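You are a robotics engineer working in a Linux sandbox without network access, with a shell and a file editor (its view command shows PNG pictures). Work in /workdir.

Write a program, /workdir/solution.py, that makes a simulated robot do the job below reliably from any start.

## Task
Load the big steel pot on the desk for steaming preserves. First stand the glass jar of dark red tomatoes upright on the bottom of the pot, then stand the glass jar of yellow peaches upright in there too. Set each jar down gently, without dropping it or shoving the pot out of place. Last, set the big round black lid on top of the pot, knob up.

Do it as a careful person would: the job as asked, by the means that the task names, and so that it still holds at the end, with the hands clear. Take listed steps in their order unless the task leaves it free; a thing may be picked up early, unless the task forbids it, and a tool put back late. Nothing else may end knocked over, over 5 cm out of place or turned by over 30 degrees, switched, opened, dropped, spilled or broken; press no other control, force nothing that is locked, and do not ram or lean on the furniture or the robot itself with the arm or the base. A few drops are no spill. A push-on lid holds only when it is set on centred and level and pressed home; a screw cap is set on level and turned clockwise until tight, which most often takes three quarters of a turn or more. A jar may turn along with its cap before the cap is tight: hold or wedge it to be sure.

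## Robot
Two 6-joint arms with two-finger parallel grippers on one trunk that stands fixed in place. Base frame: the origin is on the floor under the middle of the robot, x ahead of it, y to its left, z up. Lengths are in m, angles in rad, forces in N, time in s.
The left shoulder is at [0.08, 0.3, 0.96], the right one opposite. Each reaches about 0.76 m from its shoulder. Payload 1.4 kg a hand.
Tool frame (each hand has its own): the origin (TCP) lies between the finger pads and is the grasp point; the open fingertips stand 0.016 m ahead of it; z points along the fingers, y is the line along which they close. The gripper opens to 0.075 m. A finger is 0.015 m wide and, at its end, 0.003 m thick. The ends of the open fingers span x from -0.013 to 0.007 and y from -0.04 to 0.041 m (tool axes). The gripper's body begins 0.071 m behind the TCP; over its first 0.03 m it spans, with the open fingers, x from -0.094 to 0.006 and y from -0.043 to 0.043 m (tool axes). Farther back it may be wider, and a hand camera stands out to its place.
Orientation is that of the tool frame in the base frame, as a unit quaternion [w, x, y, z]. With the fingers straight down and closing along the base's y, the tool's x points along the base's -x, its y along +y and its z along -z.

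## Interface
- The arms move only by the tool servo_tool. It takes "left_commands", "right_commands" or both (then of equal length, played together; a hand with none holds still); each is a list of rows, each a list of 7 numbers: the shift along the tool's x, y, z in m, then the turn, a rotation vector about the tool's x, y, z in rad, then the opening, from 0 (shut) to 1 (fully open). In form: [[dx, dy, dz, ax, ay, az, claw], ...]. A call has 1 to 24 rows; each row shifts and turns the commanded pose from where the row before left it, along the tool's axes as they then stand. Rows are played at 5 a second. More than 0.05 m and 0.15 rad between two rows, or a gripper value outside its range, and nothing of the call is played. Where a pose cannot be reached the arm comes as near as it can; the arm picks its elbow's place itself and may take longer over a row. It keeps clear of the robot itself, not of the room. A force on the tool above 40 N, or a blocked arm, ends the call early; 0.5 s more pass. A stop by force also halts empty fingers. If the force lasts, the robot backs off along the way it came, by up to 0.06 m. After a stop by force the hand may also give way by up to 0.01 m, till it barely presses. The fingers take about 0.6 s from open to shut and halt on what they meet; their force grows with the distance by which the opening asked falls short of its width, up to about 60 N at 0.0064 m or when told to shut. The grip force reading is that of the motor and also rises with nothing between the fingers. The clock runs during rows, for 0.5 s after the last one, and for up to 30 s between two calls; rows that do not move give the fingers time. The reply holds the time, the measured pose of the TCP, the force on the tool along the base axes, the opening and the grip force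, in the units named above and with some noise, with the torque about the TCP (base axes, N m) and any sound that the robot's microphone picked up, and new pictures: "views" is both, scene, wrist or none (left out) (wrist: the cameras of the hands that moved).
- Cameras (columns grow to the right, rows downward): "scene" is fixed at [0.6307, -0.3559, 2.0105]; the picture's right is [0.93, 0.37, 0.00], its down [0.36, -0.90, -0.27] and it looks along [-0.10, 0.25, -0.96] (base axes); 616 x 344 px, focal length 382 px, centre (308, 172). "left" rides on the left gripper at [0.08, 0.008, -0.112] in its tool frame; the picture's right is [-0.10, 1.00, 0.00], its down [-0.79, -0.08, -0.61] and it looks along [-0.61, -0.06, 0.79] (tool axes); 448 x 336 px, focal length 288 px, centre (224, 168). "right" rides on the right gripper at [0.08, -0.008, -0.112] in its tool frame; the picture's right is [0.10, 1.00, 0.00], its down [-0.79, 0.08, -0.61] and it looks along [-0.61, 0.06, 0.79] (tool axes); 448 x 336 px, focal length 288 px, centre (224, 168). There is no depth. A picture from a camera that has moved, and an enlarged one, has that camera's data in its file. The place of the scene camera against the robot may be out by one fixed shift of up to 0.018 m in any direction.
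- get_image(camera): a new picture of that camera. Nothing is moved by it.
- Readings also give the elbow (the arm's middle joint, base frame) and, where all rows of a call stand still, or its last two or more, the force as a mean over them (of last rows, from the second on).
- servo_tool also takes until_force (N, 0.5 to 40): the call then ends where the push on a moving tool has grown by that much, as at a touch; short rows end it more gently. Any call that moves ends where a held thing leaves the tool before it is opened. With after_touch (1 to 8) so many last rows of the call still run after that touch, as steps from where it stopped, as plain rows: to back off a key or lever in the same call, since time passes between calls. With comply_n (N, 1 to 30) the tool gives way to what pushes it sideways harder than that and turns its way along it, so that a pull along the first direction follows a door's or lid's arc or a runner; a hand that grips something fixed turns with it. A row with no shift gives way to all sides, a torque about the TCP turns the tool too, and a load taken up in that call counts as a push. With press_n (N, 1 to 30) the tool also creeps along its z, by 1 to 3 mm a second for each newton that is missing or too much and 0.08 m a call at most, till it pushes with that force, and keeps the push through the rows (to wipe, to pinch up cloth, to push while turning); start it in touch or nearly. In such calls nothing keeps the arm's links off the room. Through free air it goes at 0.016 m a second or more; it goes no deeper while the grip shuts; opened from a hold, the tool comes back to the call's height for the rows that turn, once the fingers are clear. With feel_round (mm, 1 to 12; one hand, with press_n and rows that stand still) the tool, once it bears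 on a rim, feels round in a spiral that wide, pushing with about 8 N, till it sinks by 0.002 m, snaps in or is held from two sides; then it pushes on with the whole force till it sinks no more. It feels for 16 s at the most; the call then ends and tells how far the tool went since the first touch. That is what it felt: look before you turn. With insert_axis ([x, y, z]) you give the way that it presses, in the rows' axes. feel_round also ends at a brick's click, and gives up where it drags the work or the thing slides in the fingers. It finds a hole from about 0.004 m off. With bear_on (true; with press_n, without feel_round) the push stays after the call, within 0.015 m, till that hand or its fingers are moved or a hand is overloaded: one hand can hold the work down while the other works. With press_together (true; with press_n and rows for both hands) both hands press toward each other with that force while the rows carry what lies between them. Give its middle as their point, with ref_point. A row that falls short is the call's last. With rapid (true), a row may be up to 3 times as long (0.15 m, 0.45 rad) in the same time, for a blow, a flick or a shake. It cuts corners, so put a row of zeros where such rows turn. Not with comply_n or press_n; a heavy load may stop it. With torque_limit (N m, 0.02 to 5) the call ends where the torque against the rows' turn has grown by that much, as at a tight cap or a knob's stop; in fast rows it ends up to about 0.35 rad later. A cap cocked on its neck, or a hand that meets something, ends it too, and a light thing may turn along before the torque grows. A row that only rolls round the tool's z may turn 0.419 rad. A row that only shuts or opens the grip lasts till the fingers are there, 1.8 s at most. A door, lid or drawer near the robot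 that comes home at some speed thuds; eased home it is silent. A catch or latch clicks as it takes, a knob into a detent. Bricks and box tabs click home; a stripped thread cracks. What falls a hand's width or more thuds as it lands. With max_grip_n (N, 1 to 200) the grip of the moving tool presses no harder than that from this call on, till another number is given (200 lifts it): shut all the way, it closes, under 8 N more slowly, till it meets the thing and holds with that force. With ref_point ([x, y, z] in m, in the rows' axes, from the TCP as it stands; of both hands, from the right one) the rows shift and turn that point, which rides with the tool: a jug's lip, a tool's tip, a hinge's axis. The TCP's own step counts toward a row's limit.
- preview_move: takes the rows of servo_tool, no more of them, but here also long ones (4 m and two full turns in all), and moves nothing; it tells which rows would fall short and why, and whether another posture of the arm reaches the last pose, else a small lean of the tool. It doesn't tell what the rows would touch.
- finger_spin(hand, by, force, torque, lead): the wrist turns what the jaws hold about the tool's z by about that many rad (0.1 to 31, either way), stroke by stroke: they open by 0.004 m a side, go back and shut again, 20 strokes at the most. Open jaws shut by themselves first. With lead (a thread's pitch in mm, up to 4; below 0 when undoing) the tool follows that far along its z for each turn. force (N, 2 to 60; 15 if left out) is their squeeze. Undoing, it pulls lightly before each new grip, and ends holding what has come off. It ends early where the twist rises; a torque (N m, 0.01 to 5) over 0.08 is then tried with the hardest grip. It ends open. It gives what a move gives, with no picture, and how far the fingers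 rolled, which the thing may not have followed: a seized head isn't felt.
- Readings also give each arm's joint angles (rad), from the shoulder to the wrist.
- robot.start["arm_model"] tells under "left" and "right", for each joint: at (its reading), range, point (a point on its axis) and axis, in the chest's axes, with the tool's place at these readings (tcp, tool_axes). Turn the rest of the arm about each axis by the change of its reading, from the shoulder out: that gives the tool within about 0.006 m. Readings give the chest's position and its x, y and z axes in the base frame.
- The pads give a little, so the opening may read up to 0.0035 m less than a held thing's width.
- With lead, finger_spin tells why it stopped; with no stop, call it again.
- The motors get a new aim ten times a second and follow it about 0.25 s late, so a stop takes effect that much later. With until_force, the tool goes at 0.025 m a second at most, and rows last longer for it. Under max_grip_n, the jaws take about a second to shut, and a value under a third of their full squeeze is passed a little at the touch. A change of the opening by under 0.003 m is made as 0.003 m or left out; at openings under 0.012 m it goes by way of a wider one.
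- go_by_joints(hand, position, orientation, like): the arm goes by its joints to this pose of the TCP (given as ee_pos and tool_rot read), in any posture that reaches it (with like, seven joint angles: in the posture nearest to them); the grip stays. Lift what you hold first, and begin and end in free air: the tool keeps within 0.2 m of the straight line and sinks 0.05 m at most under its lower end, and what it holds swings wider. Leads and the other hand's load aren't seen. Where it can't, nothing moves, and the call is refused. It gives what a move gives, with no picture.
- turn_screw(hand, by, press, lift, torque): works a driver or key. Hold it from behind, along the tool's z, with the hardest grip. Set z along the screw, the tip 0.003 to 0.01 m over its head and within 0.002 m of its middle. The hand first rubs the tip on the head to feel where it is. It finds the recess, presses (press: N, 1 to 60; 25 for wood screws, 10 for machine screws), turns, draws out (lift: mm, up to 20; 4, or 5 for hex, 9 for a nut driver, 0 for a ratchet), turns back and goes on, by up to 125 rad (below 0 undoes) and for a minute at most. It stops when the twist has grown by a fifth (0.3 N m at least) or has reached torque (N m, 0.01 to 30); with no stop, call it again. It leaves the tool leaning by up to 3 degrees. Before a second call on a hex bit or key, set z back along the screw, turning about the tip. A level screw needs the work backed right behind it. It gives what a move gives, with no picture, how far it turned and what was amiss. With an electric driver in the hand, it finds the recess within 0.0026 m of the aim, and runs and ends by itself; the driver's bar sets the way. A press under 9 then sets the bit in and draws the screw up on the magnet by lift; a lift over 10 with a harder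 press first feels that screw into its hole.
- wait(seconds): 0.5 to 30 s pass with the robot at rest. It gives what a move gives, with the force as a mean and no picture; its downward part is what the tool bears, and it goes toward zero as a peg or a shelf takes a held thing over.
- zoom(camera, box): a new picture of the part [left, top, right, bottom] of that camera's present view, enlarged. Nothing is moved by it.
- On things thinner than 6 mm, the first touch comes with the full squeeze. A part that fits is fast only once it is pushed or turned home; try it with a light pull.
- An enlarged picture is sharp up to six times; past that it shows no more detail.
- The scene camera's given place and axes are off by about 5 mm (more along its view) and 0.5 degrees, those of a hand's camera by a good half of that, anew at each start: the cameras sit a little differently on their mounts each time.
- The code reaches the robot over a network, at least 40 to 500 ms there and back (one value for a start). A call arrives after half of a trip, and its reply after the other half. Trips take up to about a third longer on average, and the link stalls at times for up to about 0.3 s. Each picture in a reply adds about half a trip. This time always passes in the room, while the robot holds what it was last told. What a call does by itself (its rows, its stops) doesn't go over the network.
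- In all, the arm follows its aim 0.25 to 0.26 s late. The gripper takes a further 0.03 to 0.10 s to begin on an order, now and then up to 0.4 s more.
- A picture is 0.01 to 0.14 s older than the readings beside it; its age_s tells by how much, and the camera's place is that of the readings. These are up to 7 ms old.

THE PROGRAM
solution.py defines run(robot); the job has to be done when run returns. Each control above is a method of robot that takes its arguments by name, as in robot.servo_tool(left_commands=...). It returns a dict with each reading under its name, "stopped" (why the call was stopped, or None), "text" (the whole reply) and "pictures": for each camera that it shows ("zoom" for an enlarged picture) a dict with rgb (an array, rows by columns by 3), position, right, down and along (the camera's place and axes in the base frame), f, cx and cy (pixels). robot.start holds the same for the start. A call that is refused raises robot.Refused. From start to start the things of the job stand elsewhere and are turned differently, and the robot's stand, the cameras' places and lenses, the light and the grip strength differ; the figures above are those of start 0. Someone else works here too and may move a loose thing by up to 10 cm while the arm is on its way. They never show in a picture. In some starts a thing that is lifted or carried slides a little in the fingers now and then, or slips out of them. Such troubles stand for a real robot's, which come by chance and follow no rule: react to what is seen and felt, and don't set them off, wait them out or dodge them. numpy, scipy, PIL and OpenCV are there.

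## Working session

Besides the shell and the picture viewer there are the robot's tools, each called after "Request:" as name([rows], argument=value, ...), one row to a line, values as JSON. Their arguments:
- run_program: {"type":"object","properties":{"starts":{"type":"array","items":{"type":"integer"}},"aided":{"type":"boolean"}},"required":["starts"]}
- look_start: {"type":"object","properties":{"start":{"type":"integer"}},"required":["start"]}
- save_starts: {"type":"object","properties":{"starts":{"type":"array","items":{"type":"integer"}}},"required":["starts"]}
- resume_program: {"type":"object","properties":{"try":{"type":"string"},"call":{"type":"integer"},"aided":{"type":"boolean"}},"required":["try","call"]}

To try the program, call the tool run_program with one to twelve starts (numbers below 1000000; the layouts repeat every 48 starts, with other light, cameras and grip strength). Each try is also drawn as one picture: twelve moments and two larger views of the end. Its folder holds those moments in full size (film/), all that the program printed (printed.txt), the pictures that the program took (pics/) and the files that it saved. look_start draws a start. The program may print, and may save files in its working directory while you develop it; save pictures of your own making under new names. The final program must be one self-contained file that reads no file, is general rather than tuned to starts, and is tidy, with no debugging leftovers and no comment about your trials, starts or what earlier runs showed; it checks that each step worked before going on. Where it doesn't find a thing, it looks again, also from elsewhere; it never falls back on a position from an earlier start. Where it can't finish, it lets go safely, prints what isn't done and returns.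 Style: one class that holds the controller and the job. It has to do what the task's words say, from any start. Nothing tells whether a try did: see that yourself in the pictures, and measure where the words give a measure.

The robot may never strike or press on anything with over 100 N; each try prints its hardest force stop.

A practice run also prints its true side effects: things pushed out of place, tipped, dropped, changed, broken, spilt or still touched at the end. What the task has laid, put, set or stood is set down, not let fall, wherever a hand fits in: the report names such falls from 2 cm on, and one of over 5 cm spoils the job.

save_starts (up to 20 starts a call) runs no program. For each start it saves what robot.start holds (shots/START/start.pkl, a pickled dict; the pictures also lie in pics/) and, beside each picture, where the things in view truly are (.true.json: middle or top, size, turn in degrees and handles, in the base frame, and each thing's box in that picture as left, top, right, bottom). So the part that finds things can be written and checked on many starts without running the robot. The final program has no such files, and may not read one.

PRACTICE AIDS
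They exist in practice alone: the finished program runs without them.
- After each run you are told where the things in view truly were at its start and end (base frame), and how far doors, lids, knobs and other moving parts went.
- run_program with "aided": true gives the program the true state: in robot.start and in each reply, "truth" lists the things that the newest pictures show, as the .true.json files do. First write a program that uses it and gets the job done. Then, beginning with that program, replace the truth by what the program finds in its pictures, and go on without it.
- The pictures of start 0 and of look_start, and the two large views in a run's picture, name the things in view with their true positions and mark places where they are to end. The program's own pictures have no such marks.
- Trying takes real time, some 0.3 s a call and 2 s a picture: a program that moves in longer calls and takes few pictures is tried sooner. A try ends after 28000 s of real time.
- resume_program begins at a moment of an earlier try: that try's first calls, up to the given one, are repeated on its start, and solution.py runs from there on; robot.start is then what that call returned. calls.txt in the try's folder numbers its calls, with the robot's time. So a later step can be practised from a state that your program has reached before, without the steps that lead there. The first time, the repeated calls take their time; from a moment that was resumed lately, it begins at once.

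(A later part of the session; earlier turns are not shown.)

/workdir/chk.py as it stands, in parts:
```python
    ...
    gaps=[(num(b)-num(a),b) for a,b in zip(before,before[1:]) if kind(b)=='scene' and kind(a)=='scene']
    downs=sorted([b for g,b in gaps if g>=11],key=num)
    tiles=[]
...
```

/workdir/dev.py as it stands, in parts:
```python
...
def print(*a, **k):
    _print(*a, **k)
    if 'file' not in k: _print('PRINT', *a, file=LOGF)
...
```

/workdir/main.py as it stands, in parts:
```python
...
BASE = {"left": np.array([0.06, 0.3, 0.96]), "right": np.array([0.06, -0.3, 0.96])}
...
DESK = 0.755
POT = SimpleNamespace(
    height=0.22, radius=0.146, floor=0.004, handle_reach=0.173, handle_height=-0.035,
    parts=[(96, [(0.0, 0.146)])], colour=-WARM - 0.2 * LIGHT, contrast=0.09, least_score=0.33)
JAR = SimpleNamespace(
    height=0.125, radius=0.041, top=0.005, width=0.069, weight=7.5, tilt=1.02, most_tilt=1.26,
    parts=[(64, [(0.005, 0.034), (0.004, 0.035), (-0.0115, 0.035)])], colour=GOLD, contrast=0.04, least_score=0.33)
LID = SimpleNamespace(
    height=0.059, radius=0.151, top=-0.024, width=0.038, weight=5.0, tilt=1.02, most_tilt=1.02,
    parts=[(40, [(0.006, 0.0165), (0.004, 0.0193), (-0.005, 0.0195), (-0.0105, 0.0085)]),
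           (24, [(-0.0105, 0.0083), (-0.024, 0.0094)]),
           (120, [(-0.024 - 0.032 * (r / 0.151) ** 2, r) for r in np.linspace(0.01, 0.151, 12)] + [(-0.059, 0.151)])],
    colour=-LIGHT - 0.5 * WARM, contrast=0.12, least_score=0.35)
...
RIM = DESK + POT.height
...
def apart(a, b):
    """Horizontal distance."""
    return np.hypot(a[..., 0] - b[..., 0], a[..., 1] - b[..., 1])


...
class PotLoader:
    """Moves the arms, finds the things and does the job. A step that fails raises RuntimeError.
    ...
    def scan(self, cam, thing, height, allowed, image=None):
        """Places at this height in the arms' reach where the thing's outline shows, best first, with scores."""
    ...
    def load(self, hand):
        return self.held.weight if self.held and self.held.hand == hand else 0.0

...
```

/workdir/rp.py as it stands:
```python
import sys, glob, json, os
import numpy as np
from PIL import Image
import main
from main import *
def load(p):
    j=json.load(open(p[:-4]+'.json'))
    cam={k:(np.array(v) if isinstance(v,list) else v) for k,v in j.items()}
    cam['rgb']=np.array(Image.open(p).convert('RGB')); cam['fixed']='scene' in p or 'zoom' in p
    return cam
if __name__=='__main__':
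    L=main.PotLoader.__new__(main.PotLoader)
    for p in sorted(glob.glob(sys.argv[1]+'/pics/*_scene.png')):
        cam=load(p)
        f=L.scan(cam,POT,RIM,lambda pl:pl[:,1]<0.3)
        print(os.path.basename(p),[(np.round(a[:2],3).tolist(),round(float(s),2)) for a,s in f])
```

```bash
cd /workdir && cmp main.py solution.py && cmp solution.py runs/030_start5087/solution.py && echo same
for d in runs/029_start4032 runs/029_start4035; do ls $d/pics/*.png | xargs -n1 basename | sed 's/.png//' | tr '\n' ' '; echo; done
python - <<'EOF'
s=open('chk.py').read()
s=s.replace("downs=sorted([b for g,b in gaps if g>=11],key=num)","first=min(num(p) for p in before if kind(p)=='right')\n    downs=sorted([b for g,b in gaps if g>=11 and num(b)>first],key=num)")
open('chk.py','w').write(s)
EOF
python chk.py 029; cp /tmp/m.png /tmp/m29.png; python chk.py 030; cp /tmp/m.png /tmp/m30.png; python mg.py 029 030
cat > mv.py <<'EOF'
"""For tries with a retry: did a jar or the lid really shift between the pictures round an approach?"""
from rp import *
L=main.PotLoader.__new__(main.PotLoader)
for d in [d for r in sys.argv[1:] for d in sorted(glob.glob(f'runs/{r}_start*'))]:
    if 'Trouble' not in open(d+'/printed.txt').read(): continue
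    pics=sorted(glob.glob(d+'/pics/*.png')); sc=[p for p in pics if 'scene' in p][1:]
    cam=load(sc[0]); p0=L.scan(cam,POT,RIM,lambda pl:pl[:,1]<0.3)[0][0]
    free=lambda pl:(apart(pl,p0)>0.18)&(apart(pl,BASE['right'])<0.78)
    beside=lambda pl:(apart(pl,p0)>0.2)&(np.abs(pl[:,0]-0.6)<0.2)
    j0=[p for p,s in L.scan(cam,JAR,DESK+JAR.height,free)[:2]]; l0=L.scan(cam,LID,DESK+LID.height,beside)[0][0]
    jm=lm=0; last=None
    for a,p in zip(pics,pics[1:]):
        if 'scene' not in p or p<sc[0]: continue
        cam=load(p)
        for q,s in L.scan(cam,JAR,DESK+JAR.height,free):
            if s>0.37: jm=max(jm,min(apart(q,j) for j in j0))
        q,s=L.scan(cam,LID,DESK+LID.height,beside)[0]
        if s>0.55 and lm==0 and apart(q,l0)>0.012: lm=apart(q,l0); last=(os.path.basename(a),os.path.basename(p))
    print(d[-4:],'jar shift %.0f mm'%(jm*1000),'first lid shift %.0f mm'%(lm*1000),last)
EOF
python mv.py 029 030
```

```text
same
000_left 000_right 000_scene 009_scene 010_zoom 011_scene 015_right 016_scene 018_right 029_scene 033_scene 050_scene 051_scene 052_scene 056_right 057_scene 059_right 061_right 072_scene 074_scene 091_scene 092_scene 093_zoom 094_scene 097_left 098_scene 100_left 110_scene 113_zoom 114_scene 116_zoom 117_scene 119_zoom 120_scene 130_zoom 132_zoom 134_zoom 143_scene 144_zoom 145_scene 
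000_left 000_right 000_scene 009_scene 010_zoom 011_scene 015_right 016_scene 018_right 020_right 032_scene 036_scene 054_scene 055_scene 056_scene 060_right 061_scene 063_right 075_scene 079_scene 096_scene 097_scene 098_zoom 099_scene 102_left 103_scene 105_left 115_scene 118_zoom 119_scene 121_zoom 122_scene 131_zoom 139_scene 140_zoom 141_scene 145_right 147_right 159_zoom 160_scene 162_zoom 163_scene 173_zoom 175_zoom 177_zoom 185_scene 186_zoom 187_scene 
jar desk true [('4059', 0.4), ('4056', 0.41), ('5061', 0.42), ('4067', 0.43), ('4047', 0.43), ('5069', 0.43)]
jar desk false [('5074', 0.22), ('5049', 0.21), ('4076', 0.2), ('5087', 0.2), ('4035', 0.19), ('4039', 0.19)]
jar pot true [('4064', 0.42), ('5087', 0.44), ('5041', 0.45), ('5049', 0.47), ('5082', 0.47), ('4076', 0.48)]
jar pot false [('4043', 0.26), ('4051', 0.18), ('5069', 0.18), ('5052', 0.16), ('4067', 0.14), ('4032', 0.14)]
jar wall gap [('5041', 6.91), ('5061', 8.97), ('4039', 9.2), ('4035', 10.52), ('5045', 10.99), ('4032', 12.79)]
jar-jar gap [('5049', 18.58), ('4051', 30.77), ('5045', 41.04), ('5061', 44.14), ('4067', 45.14), ('5041', 45.35)]
lid desk true [('4032', 0.64), ('4035', 0.66), ('5069', 0.71), ('5087', 0.72), ('4039', 0.72), ('5041', 0.75)]
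lid desk false [('5049', 0.2), ('4032', 0.2), ('4056', 0.18), ('5041', 0.17), ('4076', 0.16), ('5052', 0.15)]
lid pot true [('4051', 0.55), ('4076', 0.6), ('4064', 0.61), ('5045', 0.62), ('5041', 0.62), ('4056', 0.64)]
lid pot false [('5045', 0.15), ('4064', 0.13), ('4059', 0.12), ('5049', 0.11), ('4056', 0.11), ('4072', 0.1)]
sweeps [('4032', 0.0), ('4035', 0.0), ('4039', 0.0), ('4043', 0.0), ('4047', 0.0), ('4051', 0.0)]
4043 jar shift 70 mm first lid shift 0 mm None
4064 jar shift 63 mm first lid shift 0 mm None
4076 jar shift 71 mm first lid shift 120 mm ('110_left.png', '136_scene.png')
5045 jar shift 112 mm first lid shift 124 mm ('115_left.png', '139_scene.png')
5049 jar shift 108 mm first lid shift 99 mm ('114_left.png', '141_scene.png')
5052 jar shift 87 mm first lid shift 94 mm ('114_left.png', '140_scene.png')
5061 jar shift 62 mm first lid shift 131 mm ('113_left.png', '138_scene.png')
5065 jar shift 159 mm first lid shift 0 mm None
5069 jar shift 96 mm first lid shift 0 mm None
5078 jar shift 58 mm first lid shift 0 mm None
5082 jar shift 93 mm first lid shift 0 mm NoneTraceback (most recent call last):
  File "/workdir/chk.py", line 38, in <module>
    far=[a for a,b in zip(before,before[1:]) if kind(a)=='right' and kind(b)=='scene' and num(b)==num(a)+1 and num(a)<num(dn)][-1]
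        ~~~~~~~~~~~~~~~~~~~~~~~~~~~~~~~~~~~~~~~~~~~~~~~~~~~~~~~~~~~~~~~~~~~~~~~~~~~~~~~~~~~~~~~~~~~~~~~~~~~~~~~~~~~~~~~~~~~~~~^^^^
IndexError: list index out of range
```

```bash
cd /workdir && for d in runs/029_start40{39,43,47,51,56,59,64,67,72,76}; do echo -n "${d: -4}: "; ls $d/pics/*.png | xargs -n1 basename | sed 's/.png//' | sed -n 4,24p | tr '\n' ' '; echo; done
```

```text
4039: 009_scene 010_zoom 011_scene 015_right 016_scene 018_right 020_right 023_right 033_scene 037_scene 054_scene 055_scene 056_scene 060_right 061_scene 063_right 075_scene 077_scene 093_scene 094_scene 095_zoom 
4043: 009_scene 010_zoom 011_scene 015_right 016_scene 018_right 029_scene 033_scene 052_scene 053_scene 054_scene 058_right 062_scene 063_scene 067_right 068_scene 070_right 072_right 083_scene 087_scene 104_scene 
4047: 009_scene 010_zoom 011_scene 015_right 016_scene 018_right 030_scene 034_scene 052_scene 053_scene 054_scene 058_right 059_scene 061_right 063_right 075_scene 077_scene 093_scene 094_scene 095_zoom 096_scene 
4051: 009_scene 010_zoom 011_scene 015_right 016_scene 018_right 020_right 031_scene 035_scene 052_scene 053_scene 054_scene 058_right 059_scene 061_right 063_right 066_right 076_scene 078_scene 094_scene 095_scene 
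4056: 009_scene 010_zoom 011_scene 015_right 016_scene 018_right 030_scene 034_scene 052_scene 053_scene 054_scene 058_right 059_scene 061_right 073_scene 077_scene 093_scene 094_scene 095_zoom 096_scene 099_left 
4059: 009_scene 010_zoom 011_scene 015_right 016_scene 018_right 020_right 031_scene 035_scene 051_scene 052_scene 053_scene 057_right 058_scene 060_right 062_right 064_right 075_scene 079_scene 093_scene 094_scene 
4064: 009_scene 010_zoom 011_scene 014_right 018_scene 019_scene 022_right 024_scene 026_right 028_right 030_right 042_scene 046_scene 063_scene 064_scene 065_scene 069_right 070_scene 072_right 084_scene 086_scene 
4067: 009_scene 010_zoom 011_scene 015_right 016_scene 018_right 020_right 022_right 033_scene 037_scene 054_scene 055_scene 056_scene 060_right 061_scene 063_right 065_right 076_scene 078_scene 095_scene 096_scene 
4072: 009_scene 010_zoom 011_scene 015_right 016_scene 018_right 020_right 031_scene 035_scene 052_scene 053_scene 054_scene 058_right 059_scene 061_right 073_scene 075_scene 090_scene 091_scene 092_zoom 093_scene 
4076: 009_scene 010_zoom 011_scene 015_right 019_scene 020_scene 024_right 025_scene 027_right 029_right 041_scene 044_scene 062_scene 063_scene 064_scene 068_right 069_scene 071_right 083_scene 085_scene 101_scene 
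```

```bash
cd /workdir && sed -i 's/num(b)==num(a)+1 and num(a)<num(dn)/num(b)<=num(a)+2 and num(a)<num(dn)/' chk.py && rm -f /tmp/m29.png /tmp/m30.png && python chk.py 029 && cp /tmp/m.png /tmp/m29.png && python chk.py 030 && cp /tmp/m.png /tmp/m30.png && echo ok
```

```text
ok
```

View /tmp/m29.png

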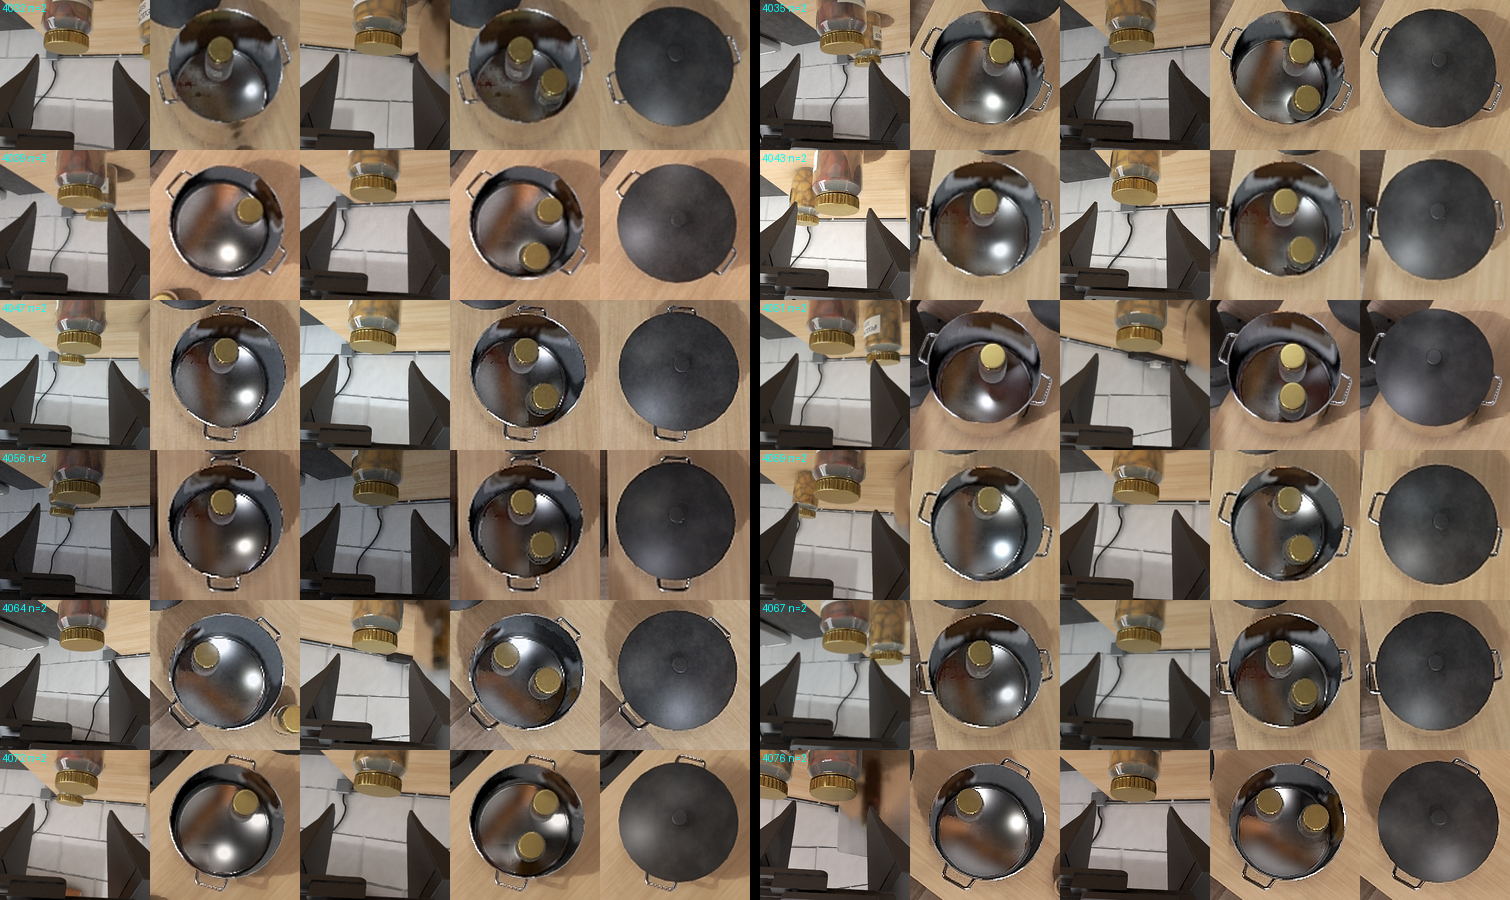

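View /tmp/m30.png

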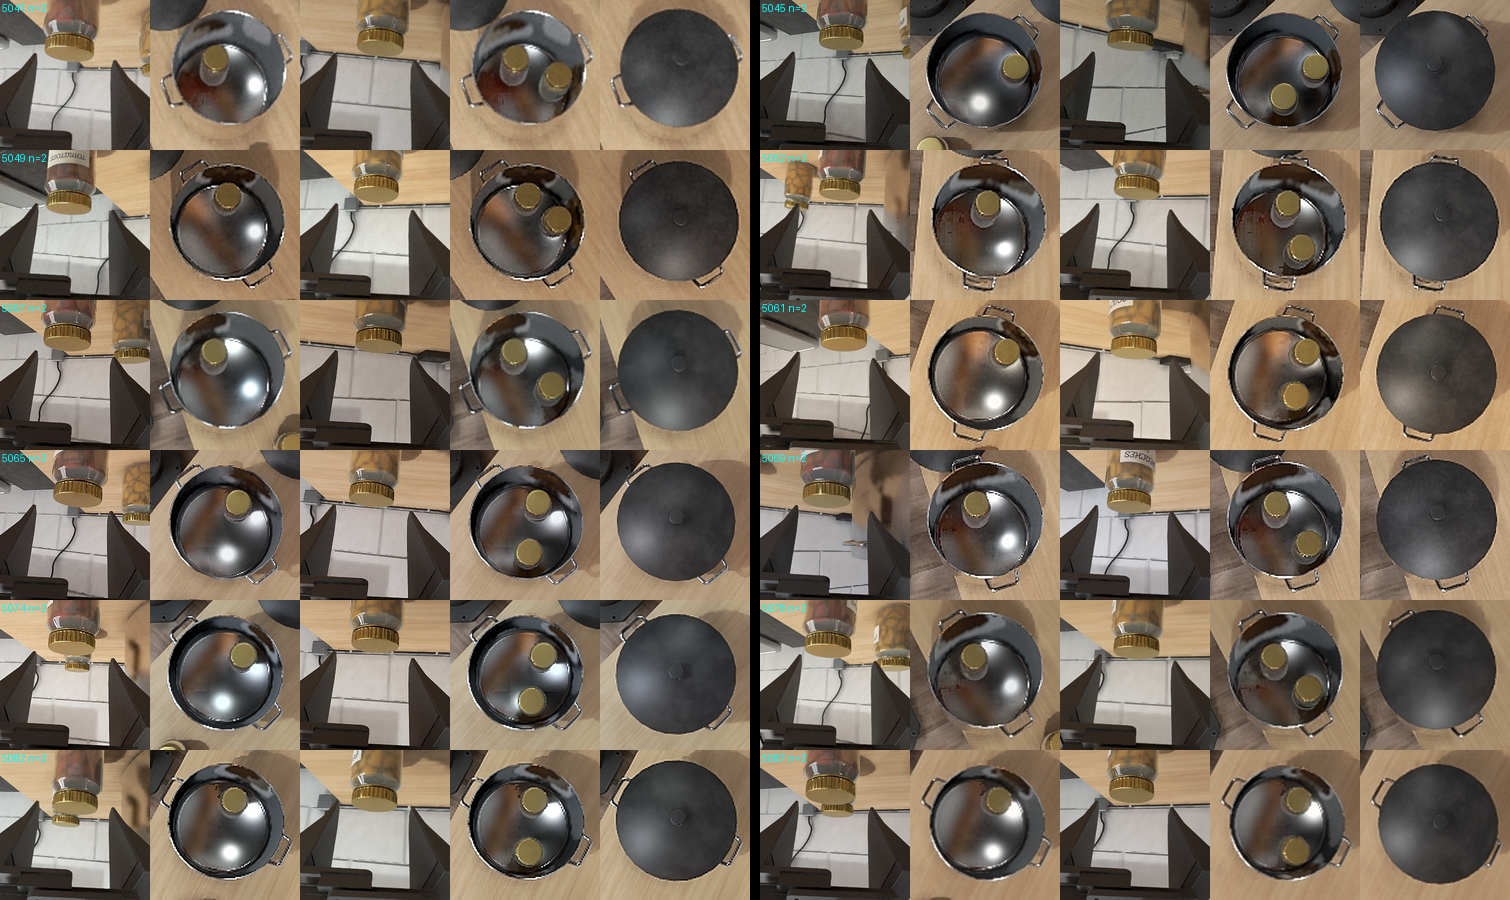

